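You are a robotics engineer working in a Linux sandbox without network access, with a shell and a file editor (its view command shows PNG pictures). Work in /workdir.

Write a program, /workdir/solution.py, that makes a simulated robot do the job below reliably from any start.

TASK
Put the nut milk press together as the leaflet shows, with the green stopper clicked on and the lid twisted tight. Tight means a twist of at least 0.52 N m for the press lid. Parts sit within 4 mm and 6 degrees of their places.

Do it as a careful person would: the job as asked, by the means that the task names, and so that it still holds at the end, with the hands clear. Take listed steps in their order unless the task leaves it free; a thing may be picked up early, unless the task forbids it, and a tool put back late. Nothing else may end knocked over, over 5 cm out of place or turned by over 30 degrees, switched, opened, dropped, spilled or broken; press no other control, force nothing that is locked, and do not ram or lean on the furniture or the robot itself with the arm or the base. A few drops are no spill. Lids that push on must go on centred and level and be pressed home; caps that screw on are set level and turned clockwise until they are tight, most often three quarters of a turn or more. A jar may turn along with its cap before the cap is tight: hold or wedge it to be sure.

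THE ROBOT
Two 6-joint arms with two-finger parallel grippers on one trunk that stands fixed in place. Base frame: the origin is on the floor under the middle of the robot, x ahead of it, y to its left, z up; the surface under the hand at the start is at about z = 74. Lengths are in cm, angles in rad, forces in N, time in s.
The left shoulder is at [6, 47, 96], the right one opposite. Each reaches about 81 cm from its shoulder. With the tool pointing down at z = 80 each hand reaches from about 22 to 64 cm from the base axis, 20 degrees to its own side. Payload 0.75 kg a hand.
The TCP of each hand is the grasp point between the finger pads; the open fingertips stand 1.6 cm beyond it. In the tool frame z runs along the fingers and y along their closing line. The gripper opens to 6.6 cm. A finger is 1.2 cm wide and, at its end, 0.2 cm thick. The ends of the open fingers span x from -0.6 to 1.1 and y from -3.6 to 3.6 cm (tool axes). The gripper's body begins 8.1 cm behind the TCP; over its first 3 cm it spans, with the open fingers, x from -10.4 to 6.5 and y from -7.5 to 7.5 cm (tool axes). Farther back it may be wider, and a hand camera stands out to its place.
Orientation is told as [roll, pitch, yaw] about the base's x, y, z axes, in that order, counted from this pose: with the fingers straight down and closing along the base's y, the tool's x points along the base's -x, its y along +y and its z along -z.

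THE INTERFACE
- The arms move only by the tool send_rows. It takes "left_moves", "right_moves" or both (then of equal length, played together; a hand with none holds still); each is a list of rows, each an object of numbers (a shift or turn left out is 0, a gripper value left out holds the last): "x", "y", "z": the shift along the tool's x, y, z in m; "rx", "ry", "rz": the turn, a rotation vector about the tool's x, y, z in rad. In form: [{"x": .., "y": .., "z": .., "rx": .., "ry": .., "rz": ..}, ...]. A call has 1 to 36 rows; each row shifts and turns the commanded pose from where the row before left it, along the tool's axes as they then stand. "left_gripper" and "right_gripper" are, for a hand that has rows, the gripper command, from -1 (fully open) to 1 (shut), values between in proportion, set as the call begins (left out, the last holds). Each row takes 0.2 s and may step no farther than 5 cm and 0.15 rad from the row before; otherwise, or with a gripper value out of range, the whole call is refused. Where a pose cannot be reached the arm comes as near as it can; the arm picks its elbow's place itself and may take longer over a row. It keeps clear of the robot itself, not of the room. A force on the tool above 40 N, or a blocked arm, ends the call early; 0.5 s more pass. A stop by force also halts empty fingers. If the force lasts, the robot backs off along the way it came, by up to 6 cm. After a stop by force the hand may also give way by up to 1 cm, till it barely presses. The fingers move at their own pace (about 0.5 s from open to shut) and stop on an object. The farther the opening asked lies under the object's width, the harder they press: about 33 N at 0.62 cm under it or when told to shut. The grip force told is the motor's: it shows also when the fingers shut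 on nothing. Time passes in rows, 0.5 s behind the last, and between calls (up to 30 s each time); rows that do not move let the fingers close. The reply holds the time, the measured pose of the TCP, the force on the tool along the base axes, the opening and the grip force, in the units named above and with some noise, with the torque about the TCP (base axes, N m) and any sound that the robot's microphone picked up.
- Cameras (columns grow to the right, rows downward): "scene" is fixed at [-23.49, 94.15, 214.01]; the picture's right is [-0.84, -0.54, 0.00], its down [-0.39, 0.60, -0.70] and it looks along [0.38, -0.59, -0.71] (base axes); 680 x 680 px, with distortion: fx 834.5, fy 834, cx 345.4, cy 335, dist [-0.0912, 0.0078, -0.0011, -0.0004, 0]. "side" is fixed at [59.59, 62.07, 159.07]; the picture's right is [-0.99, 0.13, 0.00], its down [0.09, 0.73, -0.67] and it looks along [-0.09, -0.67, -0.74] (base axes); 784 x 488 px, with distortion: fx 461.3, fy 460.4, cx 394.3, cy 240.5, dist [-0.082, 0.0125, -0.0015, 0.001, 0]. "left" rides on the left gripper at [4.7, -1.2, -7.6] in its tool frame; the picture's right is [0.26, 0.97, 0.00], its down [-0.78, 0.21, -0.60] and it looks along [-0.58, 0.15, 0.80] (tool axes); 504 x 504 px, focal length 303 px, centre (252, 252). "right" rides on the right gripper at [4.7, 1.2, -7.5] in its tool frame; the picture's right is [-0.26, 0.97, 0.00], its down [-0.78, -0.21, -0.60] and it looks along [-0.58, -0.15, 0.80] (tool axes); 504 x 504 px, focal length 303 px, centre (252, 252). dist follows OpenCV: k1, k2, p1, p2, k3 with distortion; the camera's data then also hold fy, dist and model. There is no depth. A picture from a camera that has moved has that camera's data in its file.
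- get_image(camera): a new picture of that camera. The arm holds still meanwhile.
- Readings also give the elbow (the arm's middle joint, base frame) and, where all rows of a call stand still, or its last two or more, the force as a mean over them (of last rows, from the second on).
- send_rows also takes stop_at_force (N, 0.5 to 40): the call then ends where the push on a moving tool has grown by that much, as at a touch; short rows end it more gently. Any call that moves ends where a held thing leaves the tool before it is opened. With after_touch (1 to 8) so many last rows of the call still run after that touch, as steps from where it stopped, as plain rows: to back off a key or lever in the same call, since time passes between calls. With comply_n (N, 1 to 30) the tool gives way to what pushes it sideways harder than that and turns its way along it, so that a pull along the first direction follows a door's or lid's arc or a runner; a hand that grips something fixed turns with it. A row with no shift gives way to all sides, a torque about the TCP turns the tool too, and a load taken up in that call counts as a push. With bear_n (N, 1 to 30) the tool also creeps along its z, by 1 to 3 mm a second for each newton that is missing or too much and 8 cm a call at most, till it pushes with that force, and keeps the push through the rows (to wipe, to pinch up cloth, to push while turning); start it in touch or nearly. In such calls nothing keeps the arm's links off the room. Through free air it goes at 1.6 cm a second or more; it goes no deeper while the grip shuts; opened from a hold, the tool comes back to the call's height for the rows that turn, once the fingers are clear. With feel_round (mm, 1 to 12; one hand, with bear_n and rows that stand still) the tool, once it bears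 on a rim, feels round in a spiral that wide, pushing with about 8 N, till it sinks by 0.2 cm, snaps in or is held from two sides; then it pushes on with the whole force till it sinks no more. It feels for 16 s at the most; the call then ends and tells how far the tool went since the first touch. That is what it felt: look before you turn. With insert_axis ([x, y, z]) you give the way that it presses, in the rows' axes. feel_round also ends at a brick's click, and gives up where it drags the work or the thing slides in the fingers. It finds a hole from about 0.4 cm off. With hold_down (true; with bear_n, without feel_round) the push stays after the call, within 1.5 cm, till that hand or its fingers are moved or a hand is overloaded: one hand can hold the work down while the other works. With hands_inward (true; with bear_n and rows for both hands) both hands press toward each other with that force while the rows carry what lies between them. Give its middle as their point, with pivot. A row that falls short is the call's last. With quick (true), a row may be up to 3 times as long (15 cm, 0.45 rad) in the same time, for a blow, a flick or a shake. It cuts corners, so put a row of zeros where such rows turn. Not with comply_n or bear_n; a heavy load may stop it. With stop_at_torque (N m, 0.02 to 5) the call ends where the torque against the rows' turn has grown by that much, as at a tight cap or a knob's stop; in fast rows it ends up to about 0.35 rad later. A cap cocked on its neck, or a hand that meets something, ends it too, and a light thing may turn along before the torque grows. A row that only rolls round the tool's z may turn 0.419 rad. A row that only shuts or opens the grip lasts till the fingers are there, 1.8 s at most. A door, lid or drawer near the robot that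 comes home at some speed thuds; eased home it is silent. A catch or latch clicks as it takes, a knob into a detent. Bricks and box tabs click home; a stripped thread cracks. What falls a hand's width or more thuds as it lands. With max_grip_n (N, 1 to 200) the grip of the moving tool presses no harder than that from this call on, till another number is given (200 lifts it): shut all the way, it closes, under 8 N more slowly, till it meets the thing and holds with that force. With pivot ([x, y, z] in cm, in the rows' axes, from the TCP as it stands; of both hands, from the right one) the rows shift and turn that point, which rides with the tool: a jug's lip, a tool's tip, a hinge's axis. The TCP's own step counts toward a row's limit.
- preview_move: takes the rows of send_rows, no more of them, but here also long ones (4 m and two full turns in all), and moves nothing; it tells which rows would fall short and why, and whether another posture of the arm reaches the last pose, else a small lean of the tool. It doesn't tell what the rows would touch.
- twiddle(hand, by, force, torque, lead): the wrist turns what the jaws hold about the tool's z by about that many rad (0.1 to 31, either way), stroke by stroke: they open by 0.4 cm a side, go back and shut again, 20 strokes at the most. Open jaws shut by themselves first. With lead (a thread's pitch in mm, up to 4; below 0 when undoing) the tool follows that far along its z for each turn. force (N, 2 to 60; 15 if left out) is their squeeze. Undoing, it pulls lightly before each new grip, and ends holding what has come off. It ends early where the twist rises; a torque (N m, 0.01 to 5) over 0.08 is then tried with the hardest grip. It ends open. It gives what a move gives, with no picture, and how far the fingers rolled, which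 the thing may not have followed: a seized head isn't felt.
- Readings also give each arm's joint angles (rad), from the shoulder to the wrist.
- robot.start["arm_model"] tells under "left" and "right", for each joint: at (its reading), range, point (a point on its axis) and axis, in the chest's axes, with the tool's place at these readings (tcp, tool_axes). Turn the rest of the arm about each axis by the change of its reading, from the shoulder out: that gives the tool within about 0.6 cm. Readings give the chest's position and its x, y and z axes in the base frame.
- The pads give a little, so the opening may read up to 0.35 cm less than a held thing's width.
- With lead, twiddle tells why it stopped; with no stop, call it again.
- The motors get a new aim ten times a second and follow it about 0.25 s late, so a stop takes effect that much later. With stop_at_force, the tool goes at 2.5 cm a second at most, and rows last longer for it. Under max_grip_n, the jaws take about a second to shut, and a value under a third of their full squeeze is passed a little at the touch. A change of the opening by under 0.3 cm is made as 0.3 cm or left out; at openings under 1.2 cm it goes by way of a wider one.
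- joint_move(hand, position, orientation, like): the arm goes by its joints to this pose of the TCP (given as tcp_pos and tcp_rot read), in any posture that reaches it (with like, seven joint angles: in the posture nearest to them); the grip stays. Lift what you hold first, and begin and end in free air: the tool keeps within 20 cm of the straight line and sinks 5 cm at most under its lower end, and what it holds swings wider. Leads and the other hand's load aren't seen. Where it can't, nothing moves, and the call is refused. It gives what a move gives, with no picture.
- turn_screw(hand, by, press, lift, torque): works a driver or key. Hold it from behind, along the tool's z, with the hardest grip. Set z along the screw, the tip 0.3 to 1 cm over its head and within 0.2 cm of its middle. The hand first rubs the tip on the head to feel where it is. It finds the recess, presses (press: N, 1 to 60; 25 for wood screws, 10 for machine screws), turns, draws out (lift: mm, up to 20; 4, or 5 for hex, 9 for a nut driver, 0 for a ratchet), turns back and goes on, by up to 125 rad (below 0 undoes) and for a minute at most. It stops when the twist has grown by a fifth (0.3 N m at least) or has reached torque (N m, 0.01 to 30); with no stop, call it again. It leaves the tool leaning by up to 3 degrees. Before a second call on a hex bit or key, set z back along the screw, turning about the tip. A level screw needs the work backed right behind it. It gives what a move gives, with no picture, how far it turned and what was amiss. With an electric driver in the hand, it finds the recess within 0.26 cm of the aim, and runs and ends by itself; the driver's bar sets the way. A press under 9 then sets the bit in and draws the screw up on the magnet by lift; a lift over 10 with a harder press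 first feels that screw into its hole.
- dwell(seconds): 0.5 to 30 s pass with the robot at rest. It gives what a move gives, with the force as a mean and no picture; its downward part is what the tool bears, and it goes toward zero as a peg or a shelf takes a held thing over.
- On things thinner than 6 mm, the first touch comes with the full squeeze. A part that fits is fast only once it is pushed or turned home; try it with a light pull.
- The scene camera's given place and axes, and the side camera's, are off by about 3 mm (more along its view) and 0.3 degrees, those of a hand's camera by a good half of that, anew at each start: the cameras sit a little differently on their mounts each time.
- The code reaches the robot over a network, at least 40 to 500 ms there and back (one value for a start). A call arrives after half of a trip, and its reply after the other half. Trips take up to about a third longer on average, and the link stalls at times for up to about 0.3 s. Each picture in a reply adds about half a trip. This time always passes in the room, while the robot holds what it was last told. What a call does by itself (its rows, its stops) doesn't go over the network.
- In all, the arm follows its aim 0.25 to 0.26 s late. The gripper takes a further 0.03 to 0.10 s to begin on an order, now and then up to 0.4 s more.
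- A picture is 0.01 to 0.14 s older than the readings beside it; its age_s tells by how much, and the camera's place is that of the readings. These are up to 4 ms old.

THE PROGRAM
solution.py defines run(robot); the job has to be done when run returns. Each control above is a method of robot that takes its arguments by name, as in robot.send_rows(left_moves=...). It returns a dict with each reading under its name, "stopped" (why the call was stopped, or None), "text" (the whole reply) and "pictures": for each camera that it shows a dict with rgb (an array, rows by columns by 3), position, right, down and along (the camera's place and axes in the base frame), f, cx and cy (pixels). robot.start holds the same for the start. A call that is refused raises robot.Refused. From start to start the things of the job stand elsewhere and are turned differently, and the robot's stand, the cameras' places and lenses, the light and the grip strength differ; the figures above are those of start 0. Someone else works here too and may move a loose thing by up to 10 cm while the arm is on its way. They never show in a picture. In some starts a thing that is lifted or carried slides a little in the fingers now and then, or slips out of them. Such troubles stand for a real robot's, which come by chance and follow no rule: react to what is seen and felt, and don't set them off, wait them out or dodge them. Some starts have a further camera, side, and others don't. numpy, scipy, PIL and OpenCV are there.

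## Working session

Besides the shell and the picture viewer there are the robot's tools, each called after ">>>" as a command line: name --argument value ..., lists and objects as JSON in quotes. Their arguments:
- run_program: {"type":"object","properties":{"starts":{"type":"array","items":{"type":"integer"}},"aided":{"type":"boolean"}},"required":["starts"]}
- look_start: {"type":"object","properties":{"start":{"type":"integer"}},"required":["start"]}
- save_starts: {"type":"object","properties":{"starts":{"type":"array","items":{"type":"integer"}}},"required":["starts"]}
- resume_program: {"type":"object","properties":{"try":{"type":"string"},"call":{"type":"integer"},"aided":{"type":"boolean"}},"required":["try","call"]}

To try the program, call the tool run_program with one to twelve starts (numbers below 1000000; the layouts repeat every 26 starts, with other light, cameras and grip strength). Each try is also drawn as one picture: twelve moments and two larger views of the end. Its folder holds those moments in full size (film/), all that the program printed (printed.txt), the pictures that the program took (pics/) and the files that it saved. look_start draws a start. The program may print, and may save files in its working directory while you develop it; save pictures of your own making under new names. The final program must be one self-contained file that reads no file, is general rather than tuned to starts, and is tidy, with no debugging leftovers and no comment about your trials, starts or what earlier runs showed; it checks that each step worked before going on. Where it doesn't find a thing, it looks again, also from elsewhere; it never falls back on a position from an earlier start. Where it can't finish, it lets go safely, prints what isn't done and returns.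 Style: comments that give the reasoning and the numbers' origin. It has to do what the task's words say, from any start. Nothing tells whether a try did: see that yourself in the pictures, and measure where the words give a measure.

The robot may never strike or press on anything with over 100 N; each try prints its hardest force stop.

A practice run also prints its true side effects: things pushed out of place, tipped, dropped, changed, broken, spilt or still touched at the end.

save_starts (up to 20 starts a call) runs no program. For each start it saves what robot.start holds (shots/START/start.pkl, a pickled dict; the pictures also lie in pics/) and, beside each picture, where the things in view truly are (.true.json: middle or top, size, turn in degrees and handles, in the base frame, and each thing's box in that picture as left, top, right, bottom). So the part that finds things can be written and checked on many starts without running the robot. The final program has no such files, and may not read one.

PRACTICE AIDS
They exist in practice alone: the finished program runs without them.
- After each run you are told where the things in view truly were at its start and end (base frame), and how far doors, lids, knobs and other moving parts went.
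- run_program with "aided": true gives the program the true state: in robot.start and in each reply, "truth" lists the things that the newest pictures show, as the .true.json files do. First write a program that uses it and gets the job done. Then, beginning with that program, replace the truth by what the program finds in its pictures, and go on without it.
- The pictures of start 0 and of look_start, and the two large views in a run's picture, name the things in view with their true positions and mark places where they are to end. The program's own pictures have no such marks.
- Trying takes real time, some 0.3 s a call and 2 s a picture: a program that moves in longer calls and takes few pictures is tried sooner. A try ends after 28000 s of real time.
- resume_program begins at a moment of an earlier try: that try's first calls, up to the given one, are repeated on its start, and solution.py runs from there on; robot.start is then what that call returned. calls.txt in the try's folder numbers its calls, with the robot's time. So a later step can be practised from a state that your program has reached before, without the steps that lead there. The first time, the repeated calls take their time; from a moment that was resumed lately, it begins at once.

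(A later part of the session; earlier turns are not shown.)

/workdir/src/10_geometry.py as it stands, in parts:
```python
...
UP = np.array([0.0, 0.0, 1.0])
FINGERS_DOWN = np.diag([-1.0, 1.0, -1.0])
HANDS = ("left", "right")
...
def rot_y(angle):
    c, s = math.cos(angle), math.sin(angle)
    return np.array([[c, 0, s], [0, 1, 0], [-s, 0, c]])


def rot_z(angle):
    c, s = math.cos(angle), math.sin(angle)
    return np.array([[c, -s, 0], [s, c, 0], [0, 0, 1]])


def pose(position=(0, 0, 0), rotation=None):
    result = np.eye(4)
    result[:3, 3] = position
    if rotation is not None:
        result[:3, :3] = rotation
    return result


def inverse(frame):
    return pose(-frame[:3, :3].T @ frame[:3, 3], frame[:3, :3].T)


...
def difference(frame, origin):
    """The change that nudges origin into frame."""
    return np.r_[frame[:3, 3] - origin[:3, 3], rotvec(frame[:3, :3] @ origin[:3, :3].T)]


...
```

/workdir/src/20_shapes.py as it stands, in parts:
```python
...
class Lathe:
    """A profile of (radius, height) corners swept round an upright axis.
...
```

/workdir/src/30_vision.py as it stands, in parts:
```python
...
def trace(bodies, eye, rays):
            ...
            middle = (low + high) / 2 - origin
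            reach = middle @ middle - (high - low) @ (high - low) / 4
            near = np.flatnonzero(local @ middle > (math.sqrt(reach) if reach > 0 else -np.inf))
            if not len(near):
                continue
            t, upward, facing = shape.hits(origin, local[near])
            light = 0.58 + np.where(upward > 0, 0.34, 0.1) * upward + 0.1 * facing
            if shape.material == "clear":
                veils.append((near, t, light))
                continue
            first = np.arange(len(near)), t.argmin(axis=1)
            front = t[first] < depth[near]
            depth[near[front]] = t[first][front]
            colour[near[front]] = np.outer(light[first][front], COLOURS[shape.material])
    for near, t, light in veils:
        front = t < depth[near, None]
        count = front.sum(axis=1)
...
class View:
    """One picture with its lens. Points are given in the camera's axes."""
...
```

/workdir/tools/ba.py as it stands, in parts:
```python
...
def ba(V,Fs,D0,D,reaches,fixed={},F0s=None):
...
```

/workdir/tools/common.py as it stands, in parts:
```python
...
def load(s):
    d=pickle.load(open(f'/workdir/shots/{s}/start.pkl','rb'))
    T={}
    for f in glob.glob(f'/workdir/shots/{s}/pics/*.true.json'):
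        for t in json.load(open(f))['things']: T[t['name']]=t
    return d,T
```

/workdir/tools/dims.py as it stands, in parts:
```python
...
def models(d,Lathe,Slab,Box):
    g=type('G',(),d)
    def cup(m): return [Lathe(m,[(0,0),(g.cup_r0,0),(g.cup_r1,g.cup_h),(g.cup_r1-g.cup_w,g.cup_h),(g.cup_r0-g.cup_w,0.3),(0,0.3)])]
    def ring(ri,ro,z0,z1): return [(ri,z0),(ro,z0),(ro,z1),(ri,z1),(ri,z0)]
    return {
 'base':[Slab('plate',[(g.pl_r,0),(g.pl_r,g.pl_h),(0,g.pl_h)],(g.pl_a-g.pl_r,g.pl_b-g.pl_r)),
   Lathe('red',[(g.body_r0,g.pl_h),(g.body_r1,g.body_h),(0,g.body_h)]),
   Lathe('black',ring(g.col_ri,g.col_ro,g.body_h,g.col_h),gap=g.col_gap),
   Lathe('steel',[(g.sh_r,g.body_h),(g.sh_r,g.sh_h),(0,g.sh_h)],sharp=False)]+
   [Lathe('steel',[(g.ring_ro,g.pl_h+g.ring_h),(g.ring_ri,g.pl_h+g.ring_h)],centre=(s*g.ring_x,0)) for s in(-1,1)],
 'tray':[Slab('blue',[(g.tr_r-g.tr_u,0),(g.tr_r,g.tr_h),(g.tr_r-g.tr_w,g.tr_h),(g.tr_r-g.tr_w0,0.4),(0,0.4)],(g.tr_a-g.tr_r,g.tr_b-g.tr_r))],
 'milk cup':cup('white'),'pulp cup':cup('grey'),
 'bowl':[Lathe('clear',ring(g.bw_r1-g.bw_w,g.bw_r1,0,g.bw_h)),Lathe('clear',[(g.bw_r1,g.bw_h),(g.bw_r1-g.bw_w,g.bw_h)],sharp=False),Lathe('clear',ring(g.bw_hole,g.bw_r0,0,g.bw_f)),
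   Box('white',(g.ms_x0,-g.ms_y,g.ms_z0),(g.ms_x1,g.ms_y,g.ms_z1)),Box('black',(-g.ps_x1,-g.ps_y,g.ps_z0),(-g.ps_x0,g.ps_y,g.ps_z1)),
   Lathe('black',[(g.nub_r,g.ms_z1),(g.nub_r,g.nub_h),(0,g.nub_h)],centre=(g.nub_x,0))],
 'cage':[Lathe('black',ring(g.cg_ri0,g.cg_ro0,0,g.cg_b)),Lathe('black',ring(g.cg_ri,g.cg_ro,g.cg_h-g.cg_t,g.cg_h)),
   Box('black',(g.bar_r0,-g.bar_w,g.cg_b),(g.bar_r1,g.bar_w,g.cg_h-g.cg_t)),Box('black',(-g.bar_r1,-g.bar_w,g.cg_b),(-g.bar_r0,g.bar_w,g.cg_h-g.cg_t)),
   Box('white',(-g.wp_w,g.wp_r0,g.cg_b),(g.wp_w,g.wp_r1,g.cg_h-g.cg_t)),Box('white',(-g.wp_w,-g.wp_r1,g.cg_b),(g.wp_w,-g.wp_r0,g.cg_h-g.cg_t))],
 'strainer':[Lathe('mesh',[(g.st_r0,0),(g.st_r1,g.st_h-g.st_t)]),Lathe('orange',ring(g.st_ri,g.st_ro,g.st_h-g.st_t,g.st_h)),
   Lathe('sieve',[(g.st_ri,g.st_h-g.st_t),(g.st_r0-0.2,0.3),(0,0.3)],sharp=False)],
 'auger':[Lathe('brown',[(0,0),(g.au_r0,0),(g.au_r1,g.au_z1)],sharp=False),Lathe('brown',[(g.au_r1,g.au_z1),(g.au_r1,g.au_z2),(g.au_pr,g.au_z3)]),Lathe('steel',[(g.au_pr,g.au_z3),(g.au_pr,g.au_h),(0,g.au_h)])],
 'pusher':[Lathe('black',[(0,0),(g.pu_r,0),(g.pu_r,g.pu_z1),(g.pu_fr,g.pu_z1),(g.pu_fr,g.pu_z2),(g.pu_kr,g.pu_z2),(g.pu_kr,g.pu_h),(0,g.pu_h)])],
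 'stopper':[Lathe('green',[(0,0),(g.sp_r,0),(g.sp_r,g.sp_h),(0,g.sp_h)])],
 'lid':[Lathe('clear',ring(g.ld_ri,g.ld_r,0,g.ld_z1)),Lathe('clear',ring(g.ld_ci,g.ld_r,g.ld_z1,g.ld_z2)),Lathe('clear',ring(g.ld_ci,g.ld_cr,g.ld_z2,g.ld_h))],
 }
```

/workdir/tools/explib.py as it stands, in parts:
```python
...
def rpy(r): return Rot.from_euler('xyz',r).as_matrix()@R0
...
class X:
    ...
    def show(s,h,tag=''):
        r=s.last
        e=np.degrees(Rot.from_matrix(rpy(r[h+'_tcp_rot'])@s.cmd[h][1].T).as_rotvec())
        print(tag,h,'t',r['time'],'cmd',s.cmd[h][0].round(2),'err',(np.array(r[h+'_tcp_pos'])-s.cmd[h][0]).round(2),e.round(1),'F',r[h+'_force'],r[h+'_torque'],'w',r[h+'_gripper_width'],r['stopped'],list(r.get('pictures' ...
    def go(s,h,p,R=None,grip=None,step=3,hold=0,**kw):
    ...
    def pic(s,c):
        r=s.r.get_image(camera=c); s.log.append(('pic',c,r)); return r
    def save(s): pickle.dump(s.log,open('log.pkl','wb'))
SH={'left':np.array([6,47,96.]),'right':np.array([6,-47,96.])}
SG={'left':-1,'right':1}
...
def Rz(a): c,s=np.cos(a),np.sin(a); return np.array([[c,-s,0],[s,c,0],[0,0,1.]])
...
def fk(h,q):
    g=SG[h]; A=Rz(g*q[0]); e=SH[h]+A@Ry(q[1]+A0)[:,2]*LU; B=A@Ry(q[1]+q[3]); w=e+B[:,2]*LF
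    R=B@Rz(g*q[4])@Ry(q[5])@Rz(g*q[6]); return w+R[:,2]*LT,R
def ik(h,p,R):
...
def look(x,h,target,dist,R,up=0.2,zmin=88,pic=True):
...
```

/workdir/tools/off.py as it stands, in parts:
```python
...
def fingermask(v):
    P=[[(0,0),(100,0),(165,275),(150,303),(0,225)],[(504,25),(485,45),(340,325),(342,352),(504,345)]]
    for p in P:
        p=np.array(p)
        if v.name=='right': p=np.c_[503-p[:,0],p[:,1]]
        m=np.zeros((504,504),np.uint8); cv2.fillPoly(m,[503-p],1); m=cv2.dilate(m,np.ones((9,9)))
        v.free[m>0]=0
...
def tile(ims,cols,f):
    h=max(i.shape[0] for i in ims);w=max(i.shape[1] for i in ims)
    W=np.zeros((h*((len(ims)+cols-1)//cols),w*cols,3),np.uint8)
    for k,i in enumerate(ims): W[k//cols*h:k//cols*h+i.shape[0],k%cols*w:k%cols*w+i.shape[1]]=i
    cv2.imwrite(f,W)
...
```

View /tmp/a.jpg

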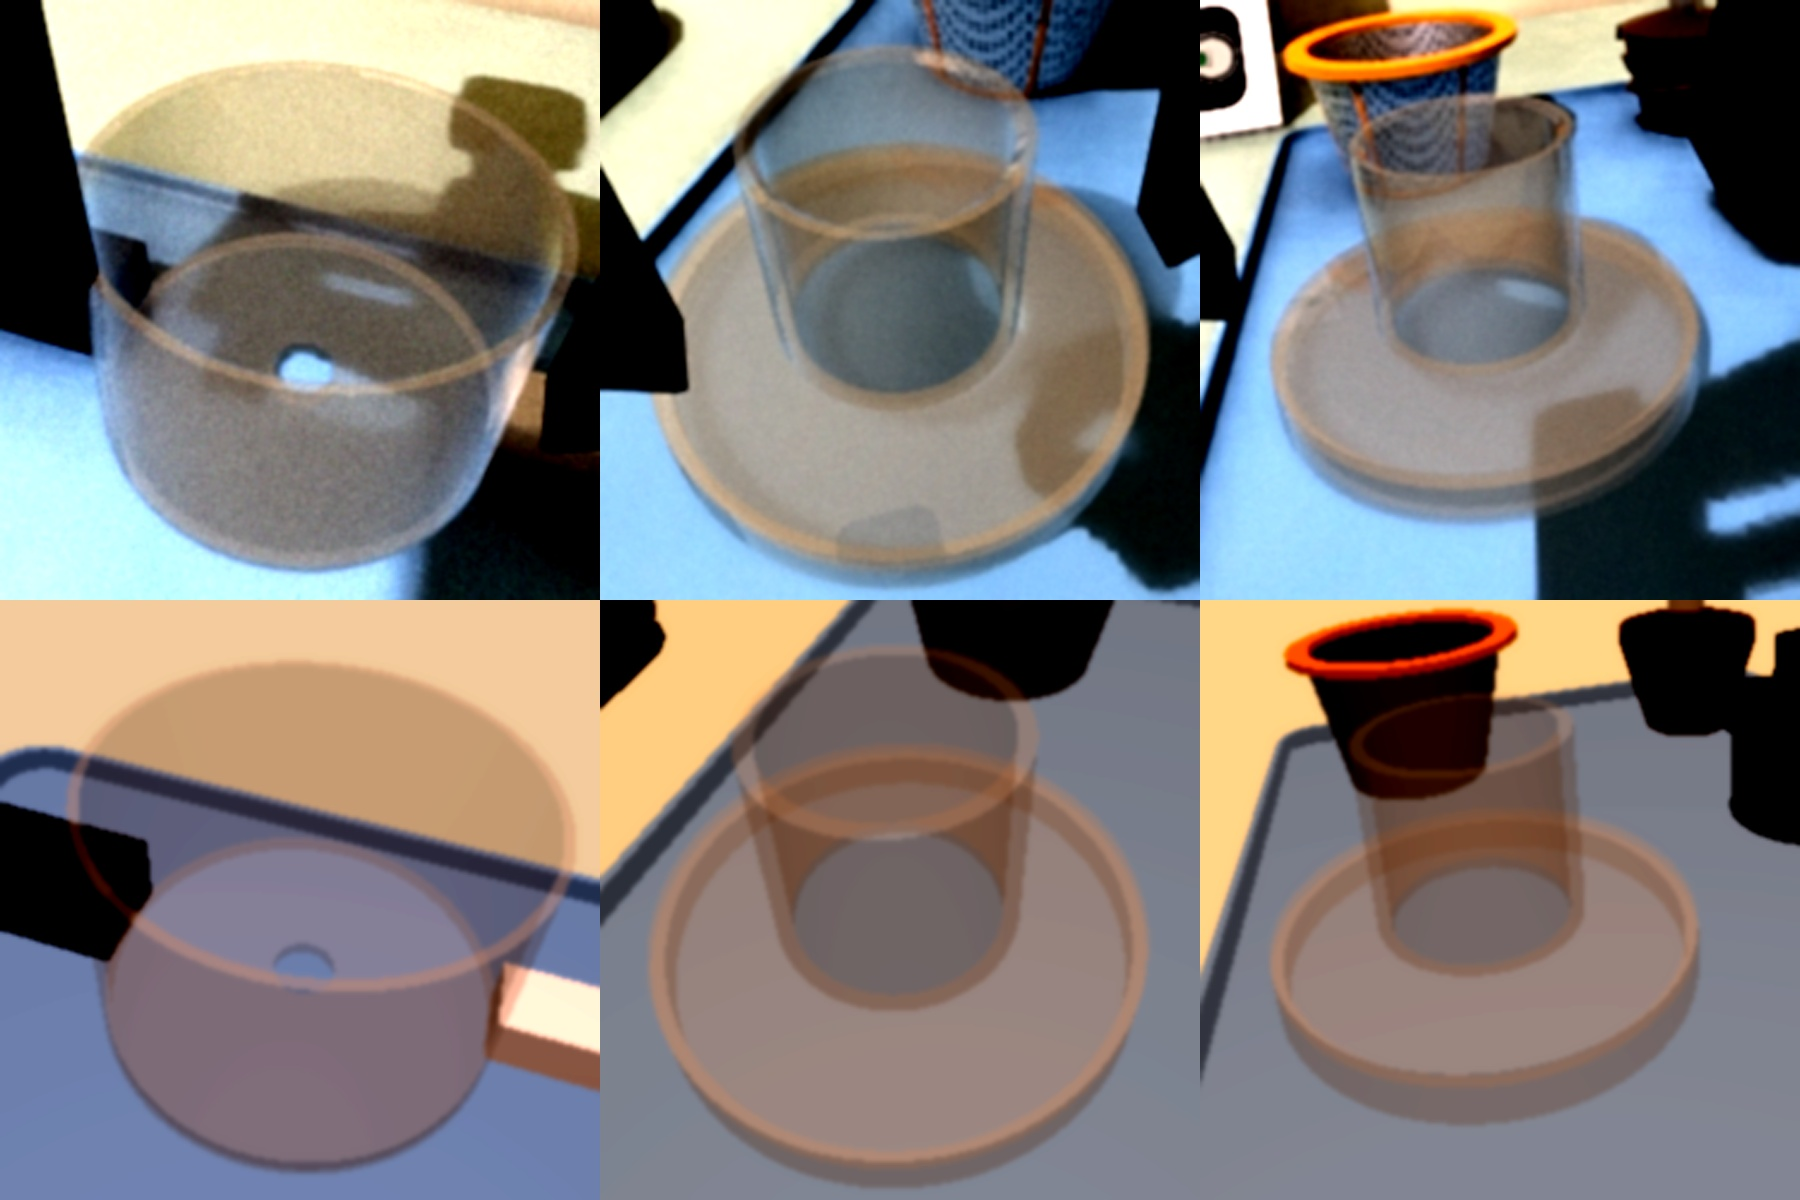

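```bash
cd /workdir; python3 - <<'E'
s=open('tools/dims.py').read()
s=s.replace("[Lathe('clear',ring(g.bw_r1-g.bw_w,g.bw_r1,0,g.bw_h)),Lathe('clear',[(g.bw_r1,g.bw_h),(g.bw_r1-g.bw_w,g.bw_h)],sharp=False),Lathe('clear',ring(g.bw_hole,g.bw_r0,0,g.bw_f)),",
"[Lathe('clear',ring(g.bw_r1-g.bw_w,g.bw_r1,g.bw_f,g.bw_h)),band(g.bw_r1-g.bw_w,g.bw_r1,g.bw_h),band(g.bw_r1-g.bw_w,g.bw_r1,g.bw_f),Lathe('clear',ring(g.bw_hole,g.bw_r1,0,g.bw_f)),")
s=s.replace("Lathe('clear',ring(g.ld_ci,g.ld_cr,g.ld_z2,g.ld_h))]","Lathe('clear',ring(g.ld_ci,g.ld_cr,g.ld_z2,g.ld_h)),band(g.ld_ci,g.ld_cr,g.ld_h),band(g.ld_ri,g.ld_r,g.ld_z1)]")
s=s.replace("    return {\n","    def band(ri,ro,z): return Lathe('clear',[(ro,z),(ri,z)],sharp=False)\n    return {\n")
open('tools/dims.py','w').write(s)
s=open('src/30_vision.py').read()
s=s.replace("veils.append((near, t, light))","veils.append((near, t, 0.4 + 0.6 * light))")
open('src/30_vision.py','w').write(s)
E
cat >> src/10_geometry.py <<'E'


class Arm:
    """Kinematics of one arm: waist, shoulder, elbow and a roll-pitch-roll wrist.

    Lengths come from the robot's own arm model. Joint vectors hold the six
    moving joints, with the left arm's mirrored signs undone.
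    """

    JOINTS = [0, 1, 3, 4, 5, 6]

    def __init__(self, model, chest):
        points = np.array(model["point"], float)
        mirror = model["axis"][0][2]
        self.signs = np.array([mirror, 1, 1, mirror, 1, mirror])
        self.limits = np.array(model["range"])[self.JOINTS]
        self.shoulder = points[1] + chest
        self.upper, self.fore = norm(points[3] - points[1]), norm(points[5] - points[3])
        self.tool = norm(model["tcp"] - points[5])
        self.crank = math.acos((points[3, 2] - points[1, 2]) / self.upper)
        outward = rot_z(mirror * model["at"][0])[:, 0] @ (points[3] - points[1])
        self.crank = math.copysign(self.crank, outward) - model["at"][1]

    def chain(self, q):
        """A point on each joint's axis, the axes, and the tool's pose."""
        waist = rot_z(q[0])
        forearm = waist @ rot_y(q[1] + q[2])
        elbow = self.shoulder + self.upper * (waist @ rot_y(q[1] + self.crank))[:, 2]
        wrist = elbow + self.fore * forearm[:, 2]
        rolled = forearm @ rot_z(q[3])
        tool = rolled @ rot_y(q[4]) @ rot_z(q[5])
        points = np.array([self.shoulder, self.shoulder, elbow, wrist, wrist, wrist])
        axes = np.array([UP, waist[:, 1], waist[:, 1], forearm[:, 2], rolled[:, 1], tool[:, 2]])
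        return points, axes, pose(wrist + self.tool * tool[:, 2], tool)

    def forward(self, q):
        return self.chain(q)[2]

    def jacobian(self, q):
        points, axes, tool = self.chain(q)
        return np.vstack([np.cross(axes, tool[:3, 3] - points).T, axes.T])

    def stretch(self, tool):
        """Distance from the shoulder to the wrist."""
        return norm(tool[:3, 3] - self.tool * tool[:3, 2] - self.shoulder)

    def joints(self, tool):
        """The elbow-up, wrist-down posture for a tool pose (fully stretched if too far)."""
        x, y, z = tool[:3, 3] - self.tool * tool[:3, 2] - self.shoulder
        cosine = (x * x + y * y + z * z - self.upper ** 2 - self.fore ** 2) / (2 * self.upper * self.fore)
        bend, waist = math.acos(min(1.0, cosine)), math.atan2(y, x)
        lean = math.atan2(math.hypot(x, y), z) - math.atan2(
            self.fore * math.sin(bend), self.upper + self.fore * math.cos(bend))
        m = (rot_z(waist) @ rot_y(lean + bend)).T @ tool[:3, :3]
        return np.array([waist, lean - self.crank, bend + self.crank, math.atan2(m[1, 2], m[0, 2]),
                         math.acos(min(1.0, m[2, 2])), math.atan2(m[2, 1], -m[2, 0])])


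def read_pose(reply, hand):
    turn = Rotation.from_euler("xyz", reply[hand + "_tcp_rot"]).as_matrix()
    return pose(reply[hand + "_tcp_pos"], turn @ FINGERS_DOWN)
E
cat > /tmp/t4.py <<'E'
import sys; sys.path.insert(0,'/workdir/tools')
from ba import *
np.set_printoptions(suppress=True,linewidth=200,precision=2)
V0,F,D=pickle.load(open('/tmp/V2.pkl','rb')); D.update(bw_w=0.25,bw_f=0.4,bw_r0=5.4)
V=[[View(a,p),c,0] for a,p,l,c in V0]
for v,_,_ in V: fingermask(v)
D0=dict(D); Fs={0:F}
fixed={k:0.02 for k in 'pl_a pl_b tr_a tr_b tr_h cup_h bw_h bw_r1 cg_h st_h st_ro au_h pu_h pu_fr sp_h ld_r ld_h cup_r1 bw_w'.split()}
ba(V,Fs,D0,D,[4,3,2.5,2],fixed)
V0=[(a,p,l,v[1]) for (a,p,l,c),v in zip(V0,V)]
pickle.dump((V0,F,D),open('/tmp/V3.pkl','wb'))
st=pickle.load(open('/workdir/shots/1/start.pkl','rb'))
for h in HANDS:
    arm=Arm(st['arm_model'][h],st['chest position']); A=[];b=[]
    for a,p,l,c in V0:
        if a!=h: continue
        T=read_pose(l,h); told=View(a,p).told; mount=inverse(T)@told; q=arm.joints(T)
        e=difference(c@inverse(mount),T); R=T[:3,:3]
        A.append(np.c_[arm.jacobian(q),np.kron(np.eye(2),R)]); b.append(e)
    print(mount)
    w=np.array([1/.1]*3+[1/.004]*3); W0=np.diag([1/.03]*6+[1/.2]*3+[1/.003]*3)
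    x=np.linalg.lstsq(np.vstack([a*w[:,None] for a in A]+[W0]),np.r_[np.ravel(np.array(b)*w),np.zeros(12)])[0]
    print(h,np.degrees(x[:6]),x[6:9],np.degrees(x[9:]))
    for a,e in zip(A,b): r=e-a@x; print(e[:3],np.degrees(e[3:]),' res',r[:3],np.degrees(r[3:]),' dq',np.degrees(np.linalg.solve(a[:,:6],e-a[:,6:]@x[6:])))
E
python3 /tmp/t4.py
```

```text
4 {'bowl': 0.53, 'stopper': 0.64, 'lid': 0.65, 'base': 0.7, 'tray R': 0.75, 'tray L': 0.74, 'pulp cup': 0.68, 'cage': 0.65, 'milk cup': 0.45, 'strainer': 0.72, 'pusher': 0.58, 'auger': 0.49}
3 {'bowl': 0.6, 'stopper': 0.64, 'lid': 0.72, 'base': 0.72, 'tray R': 0.75, 'tray L': 0.71, 'pulp cup': 0.68, 'cage': 0.67, 'milk cup': 0.46, 'strainer': 0.73, 'pusher': 0.58, 'auger': 0.51}
2.5 {'bowl': 0.59, 'stopper': 0.63, 'lid': 0.72, 'base': 0.71, 'tray R': 0.79, 'tray L': 0.7, 'pulp cup': 0.69, 'cage': 0.66, 'milk cup': 0.46, 'strainer': 0.72, 'pusher': 0.58, 'auger': 0.51}
2 {'bowl': 0.59, 'stopper': 0.63, 'lid': 0.72, 'base': 0.73, 'tray R': 0.81, 'tray L': 0.72, 'pulp cup': 0.69, 'cage': 0.66, 'milk cup': 0.46, 'strainer': 0.72, 'pusher': 0.58, 'auger': 0.5}
pl_a=14.18, pl_b=6.59, pl_r=3.08, pl_h=1.29, body_r0=6.40, body_r1=6.20, body_h=10.04, col_ri=5.64, col_ro=6.19, col_h=10.73, col_gap=1.90?, sh_r=0.55?, sh_h=13.20?, ring_x=10.41, ring_ri=2.85, ring_ro=3.24, ring_h=0.49, tr_a=12.99, tr_b=15.00, tr_r=1.90, tr_h=1.04, tr_w=0.28, tr_w0=0.55, tr_u=-0.14, cup_r0=2.50, cup_r1=2.89, cup_w=0.23, cup_h=7.59, bw_r0=5.40?, bw_r1=5.48, bw_w=0.25, bw_h=7.00, bw_f=0.49, bw_hole=0.88, ms_x1=10.20, ms_x0=5.26, ms_y=1.01, ms_z0=0.09?, ms_z1=1.70, ps_x1=10.13, ps_x0=5.31, ps_y=1.34, ps_z0=0.05, ps_z1=2.31, nub_x=8.89, nub_r=0.46, nub_h=2.58, cg_ro=5.05, cg_ri=4.69, cg_h=5.99, cg_t=0.99, cg_b=0.79, cg_ro0=5.05, cg_ri0=4.64, bar_w=0.45, bar_r0=4.71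, bar_r1=5.00, wp_w=0.49, wp_r0=4.68, wp_r1=5.00, st_r0=3.16, st_r1=4.40?, st_ro=5.05, st_ri=4.12, st_h=6.41, st_t=0.35, au_r0=1.90?, au_r1=3.10, au_z1=4.21, au_z2=4.96, au_z3=5.61, au_pr=0.79, au_h=7.50, pu_r=2.41, pu_z1=3.81, pu_z2=4.27, pu_fr=3.08, pu_kr=1.01, pu_h=6.60, sp_r=0.88, sp_h=2.20, ld_r=5.95, ld_ri=5.57, ld_z1=1.03, ld_z2=1.42, ld_cr=2.95, ld_ci=2.53, ld_h=6.79
[[ 0.26 -0.77 -0.58  4.79]
 [ 0.97  0.21  0.15 -1.18]
 [-0.   -0.6   0.8  -7.39]
 [ 0.    0.    0.    1.  ]]
left [ 0.21  0.1  -0.4  -0.68  0.69 -0.57] [-0.11 -0.11 -0.05] [-0.02  0.09 -0.01]
[-0.07 -0.05  0.2 ] [-0.39  0.76  0.88]  res [0.01 0.07 0.04] [-0.09 -0.05  0.08]  dq [ 0.29 -0.09 -0.13 -0.73  0.52 -0.56]
[0.11 0.02 0.13] [-0.61  1.1   1.08]  res [0.04 0.08 0.  ] [-0.19  0.2  -0.01]  dq [ 0.47  0.09 -0.4  -1.7   0.75  0.44]
[0.21 0.16 0.13] [-0.59  0.52  1.44]  res [0.04 0.06 0.  ] [-0.18  0.09 -0.03]  dq [ 0.37 -0.01 -0.26 -0.81  0.42 -0.47]
[ 0.05 -0.01  0.22] [-0.38  0.88  0.95]  res [0.04 0.04 0.08] [-0.06  0.03  0.06]  dq [ 0.3   0.09 -0.53 -0.76  0.82 -0.52]
[ 0.1  -0.19  0.2 ] [-0.41  0.65  1.03]  res [ 0.02 -0.    0.03] [0.04 0.06 0.01]  dq [ 0.2   0.15 -0.52 -0.65  0.83 -0.61]
[ 0.16 -0.04  0.11] [-0.26  0.69  1.35]  res [ 0.03 -0.03 -0.01] [0.19 0.17 0.06]  dq [ 0.11  0.29 -0.68 -0.54  1.02 -0.77]
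[0.15 0.09 0.1 ] [-0.34  0.53  1.4 ]  res [-0.02  0.03 -0.03] [-0.03  0.14 -0.09]  dq [ 0.32  0.12 -0.41 -1.11  0.69  0.  ]
[ 0.09 -0.1   0.12] [-0.61  0.56  1.36]  res [-0.04 -0.09 -0.  ] [0.04 0.13 0.06]  dq [-0.05  0.07 -0.4  -0.18  0.89 -1.32]
[ 0.14 -0.21  0.19] [-0.47  0.53  1.02]  res [ 0.01 -0.03  0.02] [ 0.05  0.08 -0.03]  dq [ 0.14  0.13 -0.49 -0.64  0.81 -0.64]
[ 0.07 -0.2   0.14] [-0.52  0.44  0.88]  res [ 0.04 -0.06 -0.02] [ 0.1  -0.12 -0.  ]  dq [ 0.1   0.12 -0.39 -0.57  0.55 -0.69]
[ 0.07 -0.11  0.1 ] [-0.67  0.55  0.99]  res [-0.   -0.02 -0.04] [ 0.02  0.01 -0.1 ]  dq [ 0.19  0.14 -0.38 -0.69  0.64 -0.48]
[ 0.08 -0.18  0.18] [-0.84  0.54  0.9 ]  res [ 0.06 -0.01 -0.02] [-0.05  0.13  0.01]  dq [ 0.2   0.31 -0.75 -0.66  0.95 -0.67]
[ 0.02 -0.13  0.06] [-0.56  0.15  1.08]  res [-0.03 -0.04 -0.08] [ 0.05 -0.48  0.03]  dq [ 0.1  -0.18  0.34 -0.47 -0.22 -0.81]
[0.1  0.01 0.15] [-0.71  0.54  0.88]  res [ 0.04 -0.04  0.04] [-0.1   0.02 -0.24]  dq [ 0.22  0.15 -0.58 -0.82  0.75 -0.26]
[ 0.15 -0.01  0.14] [-0.43  0.72  1.11]  res [ 0.05 -0.03  0.01] [ 0.07  0.13 -0.04]  dq [ 0.19  0.27 -0.75 -0.67  1.01 -0.54]
[ 0.05 -0.11  0.15] [-0.46  0.79  0.96]  res [ 0.01  0.04 -0.02] [ 0.02  0.09 -0.03]  dq [ 0.27  0.15 -0.44 -0.7   0.77 -0.47]
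[[-0.25 -0.78 -0.57  4.77]
 [ 0.97 -0.2  -0.15  1.21]
 [ 0.   -0.59  0.81 -7.66]
 [ 0.    0.    0.    1.  ]]
right [ 0.24  0.65 -0.8  -1.29  1.9  -1.43] [-0.36 -0.09  0.12] [-0.06  0.2  -0.01]
[ 0.22 -0.31 -0.1 ] [-1.9   0.97  1.75]  res [0.06 0.03 0.2 ] [ 0.01  0.05 -0.04]  dq [ 0.2   0.83 -1.5  -1.25  2.45 -1.41]
[ 0.24 -0.24 -0.28] [-2.29  0.85  2.39]  res [-0.01 -0.09  0.03] [0.03 0.16 0.1 ]  dq [ 0.09  0.57 -0.74 -1.02  2.01 -1.85]
[ 0.87 -0.33  0.11] [-2.81 -0.72  1.39]  res [ 0.15 -0.07 -0.07] [-0.09  0.16  0.15]  dq [-0.06  0.76 -0.89 -1.09  1.68 -2.  ]
[ 0.56 -0.45 -0.16] [-2.65  0.13  1.79]  res [ 0.07 -0.05 -0.08] [-0.06  0.06  0.12]  dq [ 0.11  0.74 -0.79 -1.24  1.8  -1.68]
[ 0.24 -0.18 -0.4 ] [-2.42  0.89  2.37]  res [-0.1  -0.02 -0.22] [-0.07  0.01  0.07]  dq [ 0.33  0.85 -0.49 -1.55  1.45 -1.17]
[ 0.07 -0.15 -0.19] [-1.91  1.22  2.18]  res [-0.09  0.13  0.1 ] [-0.13 -0.13 -0.03]  dq [ 0.49  0.47 -0.7  -1.48  1.9  -1.07]
[-0.24  0.31 -0.25] [-0.95  1.15  3.15]  res [ 0.03 -0.11  0.01] [0.04 0.29 0.03]  dq [ 0.06  0.8  -1.09 -1.38  2.37 -1.38]
[-0.27  0.57 -0.12] [-0.35  0.32  3.3 ]  res [ 0.1  -0.03 -0.04] [ 0.01  0.33 -0.02]  dq [ 0.21  0.95 -1.33 -1.58  2.22 -0.89]
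[-0.21  0.35 -0.33] [-1.18  0.98  2.85]  res [ 0.16 -0.03  0.02] [ 0.02  0.27 -0.14]  dq [ 0.19  1.1  -1.73 -1.45  2.48 -0.91]
[ 0.04 -0.08 -0.18] [-1.72  1.27  1.87]  res [0.07 0.09 0.18] [ 0.1  -0.19  0.03]  dq [ 0.28  0.67 -1.17 -1.25  2.04 -1.41]
[ 0.19 -0.04 -0.44] [-2.62  0.83  1.82]  res [ 0.09  0.14 -0.01] [-0.19 -0.03 -0.05]  dq [ 0.38  1.14 -1.72 -1.57  2.4  -1.15]
[ 0.4  -0.27 -0.22] [-2.73  0.84  1.55]  res [0.13 0.19 0.03] [-0.19  0.16  0.01]  dq [ 0.32  1.31 -2.12 -1.24  2.8  -1.59]
[ 0.27 -0.29 -0.29] [-2.43  0.61  1.88]  res [-0.07  0.02 -0.13] [-0.09 -0.11  0.07]  dq [ 0.39  0.59 -0.47 -1.46  1.61 -1.29]
```

```bash
cd /workdir; cat > /tmp/t5.py <<'E'
import sys; sys.path.insert(0,'/workdir/tools')
from off import *
np.set_printoptions(suppress=True,linewidth=200,precision=2,sign=' ')
L=pickle.load(open('/workdir/runs/003_start1/log.pkl','rb')); st=L[0][2]
for h in HANDS:
    arm=Arm(st['arm_model'][h],st['chest position']); qp=arm.joints(read_pose(st,h)); E=[];T=[]
    for k,a,r in L:
        if k!='go' or a[0]!=h or r['time']>72: continue
        q=arm.joints(read_pose(r,h)); qc=arm.joints(pose(a[1],a[2])); J=arm.jacobian(q)
        tau=J.T@np.r_[np.array(r[h+'_force'])/100,r[h+'_torque']]
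        f=lambda v,p:' '.join(f'{x:{p}}' for x in v)
        print(f(np.degrees(q-qp),'4.0f'),'| lag',f(np.degrees(qc-q),'5.2f'),'| tau',f(tau,'5.2f')); qp=q; E.append(qc-q);T.append(tau)
    E=np.array(E);T=np.array(T)
    print([np.polyfit(E[:,j],T[:,j],1) for j in range(6)],[np.corrcoef(E[:,j],T[:,j])[0,1].round(2) for j in range(6)])
E
python3 /tmp/t5.py
```

```text
  18    8   -2   -0  -12   53 | lag -0.28  0.50 -0.49  0.22 -0.19  0.09 | tau  0.04  0.22  1.36  0.07  1.19  0.00
  -0  -19   52    1  -62   -1 | lag  0.06 -0.73  0.27  0.77 -0.44 -0.66 | tau -0.51  0.56 -0.86 -0.03 -0.48  0.04
 -18   10  -12   48   22  -85 | lag -0.02  0.47 -0.40 -0.09  0.11  0.18 | tau  0.40  0.33  1.07 -0.21  0.46 -0.01
  12   11  -41  -43   37   43 | lag -0.03  0.21 -0.12  0.22  0.08  0.04 | tau -0.01  0.60  1.51 -0.06  1.06 -0.01
  34  -14   36   -9   -5   35 | lag -0.15 -0.37  0.31  0.93  0.16 -0.27 | tau  0.49 -0.85 -1.37  0.24 -0.67 -0.00
  -8   -4   17   13  -28  -55 | lag -0.16 -0.86  0.44  1.15 -0.28 -0.77 | tau  0.18  0.00 -1.16  0.12 -0.61 -0.04
  -3  -13   24   21  -25    7 | lag -0.16 -0.57  0.26  1.02  0.23 -0.84 | tau -0.23  0.45 -0.53  0.03 -0.31  0.02
  22   -9    8  -25   -5   44 | lag -0.06 -0.70  0.49  3.53 -0.12 -3.22 | tau -0.14 -0.10 -1.11  0.01 -0.46  0.01
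   3   26  -48   -9   61   10 | lag -0.12  0.24 -0.79  1.09  0.47 -0.76 | tau  0.21  0.24  1.24  0.17  0.65  0.01
 -11   16  -33    1    2   -2 | lag -0.29  0.53 -1.43  1.13  0.71 -0.31 | tau -0.26  1.02  1.89 -0.09  1.13  0.01
  -0   -7   25    2  -32   -1 | lag -0.26 -1.57  0.56  1.45 -0.41 -0.79 | tau -0.18  0.07 -1.43 -0.12 -0.93 -0.04
  15    6  -10  -15    8   63 | lag -0.00  0.00 -0.84  1.09  0.33 -0.49 | tau -0.25  0.73  1.47  0.12  0.77  0.02
 -23    3   -6   16    2  -71 | lag  0.07  0.35 -0.96  0.99  0.50 -0.54 | tau  0.37  0.30  1.16  0.07  0.74 -0.01
  -6    9  -15   12   10  -59 | lag -0.24  0.40 -0.84  1.16  0.63 -0.74 | tau -0.02  0.62  1.54 -0.20  1.08 -0.01
  -1  -11   22   -9   -7    1 | lag -0.18 -1.55  0.68  0.86 -0.24 -0.33 | tau -0.29 -0.27 -1.60 -0.04 -1.05  0.01
  -3  -28   17   -3    7   49 | lag -0.29 -0.84 -0.09  0.64  0.60 -0.60 | tau  0.05 -0.03 -1.52  0.11 -1.14  0.04
 -31   16  -18   -1    6  -31 | lag  0.05  0.94 -0.99  0.05  0.31 -0.13 | tau  0.22  0.64  1.45  0.12  0.77  0.02
[array([ 16.68,   0.04]), array([ 18.51,   0.33]), array([-106.58,   -0.25]), array([ 0.27,  0.01]), array([62.78, -0.03]), array([-0.15,  0.  ])] [np.float64(0.13), np.float64(0.55), np.float64(-0.89), np.float64(0.03), np.float64(0.48), np.float64(-0.09)]
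 -12   37  -24    2   -4  -42 | lag -0.01 -0.50  1.38 -0.26 -1.05 -0.04 | tau  0.32 -0.08  0.72  0.12  0.80 -0.00
   1  -16   45   -5  -53    3 | lag  0.25 -1.37  0.89 -0.43 -0.79  0.56 | tau -0.08 -0.09 -1.46 -0.09 -0.85 -0.03
  19   -4   13  -48   -5   86 | lag  0.04 -0.52  0.84  0.08 -0.14 -0.11 | tau -0.35 -0.03 -0.43 -0.08 -0.18  0.05
  -5   -2  -11   30   13  -32 | lag -0.28 -1.34 -0.06  0.30 -0.09 -0.29 | tau -0.32  0.98  0.56 -0.02 -0.05 -0.00
 -20  -20   34   12  -23  -44 | lag -0.24 -0.87  0.67 -0.45 -0.21  0.15 | tau  0.00  0.28 -0.62 -0.05 -0.34 -0.04
  -9   29  -49    9   39  -16 | lag -0.01  0.44 -0.37 -0.50 -0.05  0.18 | tau  0.17  0.06  1.15  0.06  0.77 -0.01
 -15   -1   12   31  -16  -94 | lag -0.19  0.33  0.03 -0.35  0.17 -0.11 | tau  0.20 -0.17  0.25 -0.06  0.20 -0.04
 -10   11   -8   24    9  -24 | lag -0.23  0.20 -0.43 -0.58 -0.18  0.28 | tau  0.52  0.10  0.93 -0.28  0.50 -0.04
   7    8  -24  -22    4   26 | lag  0.07  0.15 -0.55 -1.10 -0.08  0.74 | tau  0.40  0.46  1.34 -0.11  0.91  0.04
  13    3  -20  -33   21   67 | lag  0.13 -0.01  0.13 -0.79 -0.33  0.31 | tau -0.36  0.63  1.40 -0.13  1.16 -0.03
  11   -3    7    0  -24   20 | lag -0.06 -2.12  1.02 -0.72 -0.64  0.61 | tau -0.29 -0.14 -1.22 -0.05 -1.05  0.01
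  10   -5   12  -15    0   46 | lag  0.00 -1.90  0.95 -0.28 -0.24  0.33 | tau  0.16 -0.31 -1.59 -0.04 -1.31  0.01
  -1  -36   31   11   10  -25 | lag -0.25 -0.69  0.23  0.05  0.35 -0.46 | tau  0.06 -0.01 -1.25 -0.00 -0.95  0.01
  -4   -6   15   45  -17  -97 | lag -0.07  0.32  0.22  0.09 -0.02  0.01 | tau  0.14 -0.05  0.40 -0.12  0.20 -0.03
[array([-17.45,   0.02]), array([ 2.97,  0.15]), array([-65.78,   0.42]), array([ 3.83, -0.04]), array([-0.06, -0.01]), array([ 0.06, -0.01])] [np.float64(-0.17), np.float64(0.13), np.float64(-0.64), np.float64(0.28), np.float64(-0.0), np.float64(0.01)]
```

```bash
cd /workdir; cat > /tmp/prog.py <<'E'
def run(robot):
    x=X(robot); L,Rr='left','right'; x.show=lambda *a:None
    T={t['name']:np.array(t['centre']) for t in robot.start['truth']}
    print(robot.preview_move(left_moves=[{'z':0.01}])['text'])
    for h,y in((L,42),(Rr,-42)):
        r=robot.joint_move(hand=h,position=[33,y,100],orientation=[0,-0.5,0]); x.cmd[h]=[np.array([33,y,100.]),rpy([0,-0.5,0])]; x.last=r; x.log.append(('go',(h,*x.cmd[h]),r))
    print(r['time'],r['right_tcp_pos'],r['left_tcp_pos'])
    for c in robot.start['pictures']:
        r=x.pic(c); T.update({t['name']:np.array(t['centre']) for t in r['truth']})
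    b=T['milk press motor base']
    def az(h,p): return np.degrees(np.arctan2(*(p-SH[h])[1::-1]))
    for h in (L,Rr):
        g=SG[h]
        x.go(h,[40,-42*g,104],lean(0,50))
        for gr in (-1,-0.5,0,0.5,0.8,1):
            x.go(h,[40,-42*g,104],grip=gr,hold=3); x.pic(h)
        x.go(h,[40,-42*g,100],lean(0,20),grip=-1)
        for n in (['press bowl','wiper cage','spout stopper','pulp cup'] if h==L else ['cone strainer','press lid','auger','pusher','milk cup']):
            look(x,h,T[n],24,lean(az(h,T[n]),14),zmin=84)
        x.go(h,[38,b[1]-22*g,97],lean(az(h,b),20))
        look(x,h,b+[0,0,2],27,lean(az(h,b),20),zmin=84)
        look(x,h,b+[0,0,3],22,lean(az(h,b),35),zmin=84)
        a=az(h,b); p=SH[h]+Rz(np.radians(a))@[67,0,-1]
        x.go(h,p,lean(a,40))
        if b[1]<0:
            q=ik(h,p,lean(a,40))
            for s in [1]*8+[-1]*14+[1]*10+[-0.4]*16+[3,-3,6,-6,0,0]:
                q=q+np.radians([0.15,0.25,0,-0.25,0.15,0.15,-0.15])*s
                x.go(h,*fk(h,q)); x.log[-1]=('step',)+x.log[-1][1:]
        x.go(h,[33,-42*g,100],lean(0,30))
    x.save()
E
cat tools/explib.py /tmp/prog.py > solution.py
```

```text
(no output)
```

>>> run_program --starts '[9,12,3]' --aided true

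```text
start 9: the program ran to its end; ended at 155 s after 175 calls; force stops 0; side effects: none; picture: runs/004_start9/film.png
truly, at the start (base frame, cm): milk cup middle [44.1, -44.7, 78.2], turned -79.0 degrees; pulp cup middle [40.9, 35.8, 78.2], turned -84.0 degrees; press bowl middle [60.7, 29.5, 77.9], turned -84.0 degrees; wiper cage middle [45.0, 25.7, 77.4], turned -84.0 degrees; cone strainer middle [60.0, -26.8, 77.6], turned -79.0 degrees; auger middle [63.5, -39.9, 78.1], turned -79.0 degrees; pusher middle [53.7, -41.8, 77.7], turned -79.0 degrees; spout stopper middle [53.3, 19.1, 75.5], turned -84.0 degrees; press lid middle [46.9, -30.4, 77.8], turned -79.0 degrees; milk press motor base middle [55.5, -2.0, 80.6], turned -90.0 degrees; milk press fittings tray middle [52.8, -34.4, 74.5], turned -79.0 degrees
truly, at the end (base frame, cm): milk cup middle [44.1, -44.7, 78.2], turned -79.0 degrees; pulp cup middle [40.9, 35.8, 78.2], turned -84.0 degrees; press bowl middle [60.7, 29.5, 77.9], turned -84.0 degrees; wiper cage middle [45.0, 25.7, 77.4], turned -84.0 degrees; cone strainer middle [60.0, -26.8, 77.6], turned -79.0 degrees; auger middle [63.5, -39.9, 78.1], turned -79.0 degrees; pusher middle [53.7, -41.8, 77.7], turned -79.0 degrees; spout stopper middle [53.3, 19.1, 75.5], turned -84.0 degrees; press lid middle [49.9, -30.7, 77.8], turned -79.0 degrees; milk press fittings tray middle [52.8, -34.4, 74.5], turned -79.0 degrees; brown gift box lid flap middle [31.5, -63.9, 74.1], turned to 0.0 degrees (shut 90.0, open 0.0); milk press parts tray middle [52.3, 28.5, 74.5], turned -84.0 degrees; brown gift box lid middle [31.5, -73.5, 74.1], turned to 0.0 degrees (shut 90.0, open 0.0); brown gift box right lid wing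 middle [41.5, -73.2, 74.1], turned to 0.0 degrees (shut 90.0, open 0.0); brown gift box left lid wing middle [21.5, -73.2, 74.1], turned to 0.0 degrees (shut 90.0, open 0.0)
truly, parts that move: brown gift box lid flap turns from 90 (shut) to 0 (open) degrees: 0 at the start, 0 to 0 on the way, 0 at the end; brown gift box lid turns from 90 (shut) to 0 (open) degrees: 0 at the start, 0 to 0 on the way, 0 at the end; brown gift box right lid wing turns from 90 (shut) to 0 (open) degrees: 0 at the start, 0 to 0 on the way, 0 at the end; brown gift box left lid wing turns from 90 (shut) to 0 (open) degrees: 0 at the start, 0 to 0 on the way, 0 at the end
every row is in reach
4.5 [32.92, -41.87, 99.67] [32.85, 41.91, 99.44]

start 12: the program ran to its end; ended at 102 s after 67 calls; force stops 0; side effects: none; picture: runs/004_start12/film.png
truly, at the start (base frame, cm): milk cup middle [43.2, -39.2, 78.2], turned -80.0 degrees; pulp cup middle [43.7, 41.7, 78.2], turned -90.0 degrees; press bowl middle [62.7, 33.3, 77.9], turned -90.0 degrees; wiper cage middle [46.7, 31.3, 77.4], turned -90.0 degrees; cone strainer middle [59.3, -21.6, 77.6], turned -80.0 degrees; auger middle [62.7, -34.7, 78.1], turned -80.0 degrees; pusher middle [52.9, -36.4, 77.7], turned -80.0 degrees; spout stopper middle [54.3, 23.8, 75.5], turned -90.0 degrees; press lid middle [46.2, -24.9, 77.8], turned -80.0 degrees; milk press motor base middle [55.5, 3.0, 80.6], turned -90.0 degrees; milk press fittings tray middle [52.0, -29.0, 74.5], turned -80.0 degrees; milk press parts tray middle [54.2, 33.3, 74.5], turned -90.0 degrees
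truly, at the end (base frame, cm): milk cup middle [43.2, -39.2, 78.2], turned -80.0 degrees; pulp cup middle [43.7, 41.7, 78.2], turned -90.0 degrees; press bowl middle [62.7, 33.3, 77.9], turned -90.0 degrees; wiper cage middle [51.2, 35.4, 77.4], turned -89.0 degrees; cone strainer middle [59.3, -21.6, 77.6], turned -80.0 degrees; auger middle [62.7, -34.7, 78.1], turned -80.0 degrees; pusher middle [52.9, -36.4, 77.7], turned -80.0 degrees; spout stopper middle [54.3, 23.8, 75.5], turned -90.0 degrees; press lid middle [46.2, -24.9, 77.8], turned -80.0 degrees; brown gift box lid flap middle [31.5, -58.9, 74.1], turned to 0.0 degrees (shut 90.0, open 0.0); milk press fittings tray middle [52.0, -29.0, 74.5], turned -80.0 degrees; milk press parts tray middle [54.2, 33.3, 74.5], turned -90.0 degrees; brown gift box lid middle [31.5, -68.5, 74.1], turned to 0.0 degrees (shut 90.0, open 0.0); brown gift box right lid wing middle [41.5, -68.2, 74.1], turned to 0.0 degrees (shut 90.0, open 0.0); brown gift box left lid wing middle [21.5, -68.2, 74.1], turned to 0.0 degrees (shut 90.0, open 0.0); granola bar middle [51.0, -72.0, 74.8], turned -87.0 degrees
truly, parts that move: brown gift box lid flap turns from 90 (shut) to 0 (open) degrees: 0 at the start, 0 to 0 on the way, 0 at the end; brown gift box lid turns from 90 (shut) to 0 (open) degrees: 0 at the start, 0 to 0 on the way, 0 at the end; brown gift box right lid wing turns from 90 (shut) to 0 (open) degrees: 0 at the start, 0 to 0 on the way, 0 at the end; brown gift box left lid wing turns from 90 (shut) to 0 (open) degrees: 0 at the start, 0 to 0 on the way, 0 at the end
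every row is in reach
5.4 [32.9, -41.9, 99.62] [32.96, 41.94, 99.58]

start 3: the program ran to its end; ended at 91 s after 67 calls; force stops 0; side effects: none; picture: runs/004_start3/film.png
truly, at the start (base frame, cm): milk cup middle [44.1, -33.1, 78.2], turned -85.0 degrees; pulp cup middle [42.7, 46.3, 78.2], turned -85.0 degrees; press bowl middle [62.4, 39.6, 77.9], turned -85.0 degrees; wiper cage middle [46.6, 36.1, 77.4], turned -85.0 degrees; cone strainer middle [61.8, -17.0, 77.6], turned -85.0 degrees; auger middle [63.9, -30.4, 78.1], turned -85.0 degrees; pusher middle [54.0, -31.2, 77.7], turned -85.0 degrees; spout stopper middle [54.8, 29.3, 75.5], turned -85.0 degrees; press lid middle [48.4, -19.2, 77.8], turned -85.0 degrees; milk press motor base middle [55.5, 8.0, 80.6], turned -90.0 degrees; milk press fittings tray middle [53.8, -23.7, 74.5], turned -85.0 degrees
truly, at the end (base frame, cm): milk cup middle [44.1, -33.1, 78.2], turned -85.0 degrees; pulp cup middle [42.7, 46.3, 78.2], turned -85.0 degrees; press bowl middle [62.4, 39.6, 77.9], turned -85.0 degrees; wiper cage middle [46.6, 36.1, 77.4], turned -85.0 degrees; cone strainer middle [61.8, -17.0, 77.6], turned -85.0 degrees; auger middle [63.9, -30.4, 78.1], turned -85.0 degrees; pusher middle [54.0, -31.2, 77.7], turned -85.0 degrees; spout stopper middle [54.8, 29.3, 75.5], turned -85.0 degrees; press lid middle [48.4, -19.2, 77.8], turned -85.0 degrees; brown gift box lid flap middle [31.5, -53.9, 74.1], turned to 0.0 degrees (shut 90.0, open 0.0); milk press parts tray middle [53.9, 38.8, 74.5], turned -85.0 degrees; brown gift box lid middle [31.5, -63.5, 74.1], turned to 0.0 degrees (shut 90.0, open 0.0); brown gift box right lid wing middle [41.6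, -63.2, 74.1], turned to 0.0 degrees (shut 90.0, open 0.0); brown gift box left lid wing middle [21.5, -63.2, 74.1], turned to 0.0 degrees (shut 90.0, open 0.0); milk press fittings tray middle [53.8, -23.7, 74.5], turned -85.0 degrees; granola bar middle [51.0, -67.0, 74.8], turned -87.0 degrees
truly, parts that move: brown gift box lid flap turns from 90 (shut) to 0 (open) degrees: 0 at the start, 0 to 0 on the way, 0 at the end; brown gift box lid turns from 90 (shut) to 0 (open) degrees: 0 at the start, 0 to 0 on the way, 0 at the end; brown gift box right lid wing turns from 90 (shut) to 0 (open) degrees: 0 at the start, 0 to 0 on the way, 0 at the end; brown gift box left lid wing turns from 90 (shut) to 0 (open) degrees: 0 at the start, 0 to 0 on the way, 0 at the end
every row is in reach
4.8 [32.94, -41.85, 99.61] [32.89, 41.98, 99.61]
```

```bash
cd /workdir; cat > /tmp/t6.py <<'E'
import sys; sys.path.insert(0,'/workdir/tools')
from off import *
L=pickle.load(open('/workdir/runs/004_start9/log.pkl','rb')); st=L[0][2]
im=np.full((900,1500,3),255,np.uint8)
for hi,h in enumerate(HANDS):
    arm=Arm(st['arm_model'][h],st['chest position'])
    S=[(arm.joints(pose(a[1],a[2])),arm.joints(read_pose(r,h))) for k,a,r in L if k=='step' and a[0]==h]
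    S=np.degrees(np.array(S)); S-=S[0,0].copy()
    for j in range(6):
        ox,oy=(j%3)*500,(hi*2+j//3)*225+120; sc=45 if j in(1,2) else 75
        for g in (-1,0,1): cv2.line(im,(ox,oy-g*sc),(ox+480,oy-g*sc),(220,220,220))
        for k,c in ((0,(0,0,0)),(1,(0,0,255))): cv2.polylines(im,[np.c_[ox+np.arange(len(S))*9,oy-S[:,k,j]*sc].astype(np.int32)],False,c,1,cv2.LINE_AA)
        cv2.putText(im,f'{h} {j}',(ox+200,oy-90),0,0.5,(0,0,0))
cv2.imwrite('/tmp/a.png',im)
P=[(r['pictures'][a]['rgb'],L[i-1][2][a+'_gripper_width']) for i,(k,a,r) in enumerate(L) if k=='pic' and a=='left'][:6]
print([p[1] for p in P])
tile([((p[0][::-1,::-1,::-1]/255.)**0.55*255).astype(np.uint8) for p in P],3,'/tmp/b.jpg')
E
python3 /tmp/t6.py
```

```text
Traceback (most recent call last):
  File "/tmp/t6.py", line 15, in <module>
    P=[(r['pictures'][a]['rgb'],L[i-1][2][a+'_gripper_width']) for i,(k,a,r) in enumerate(L) if k=='pic' and a=='left'][:6]
                                ~~~~~~~~~^^^^^^^^^^^^^^^^^^^^
KeyError: 'left_gripper_width'
```

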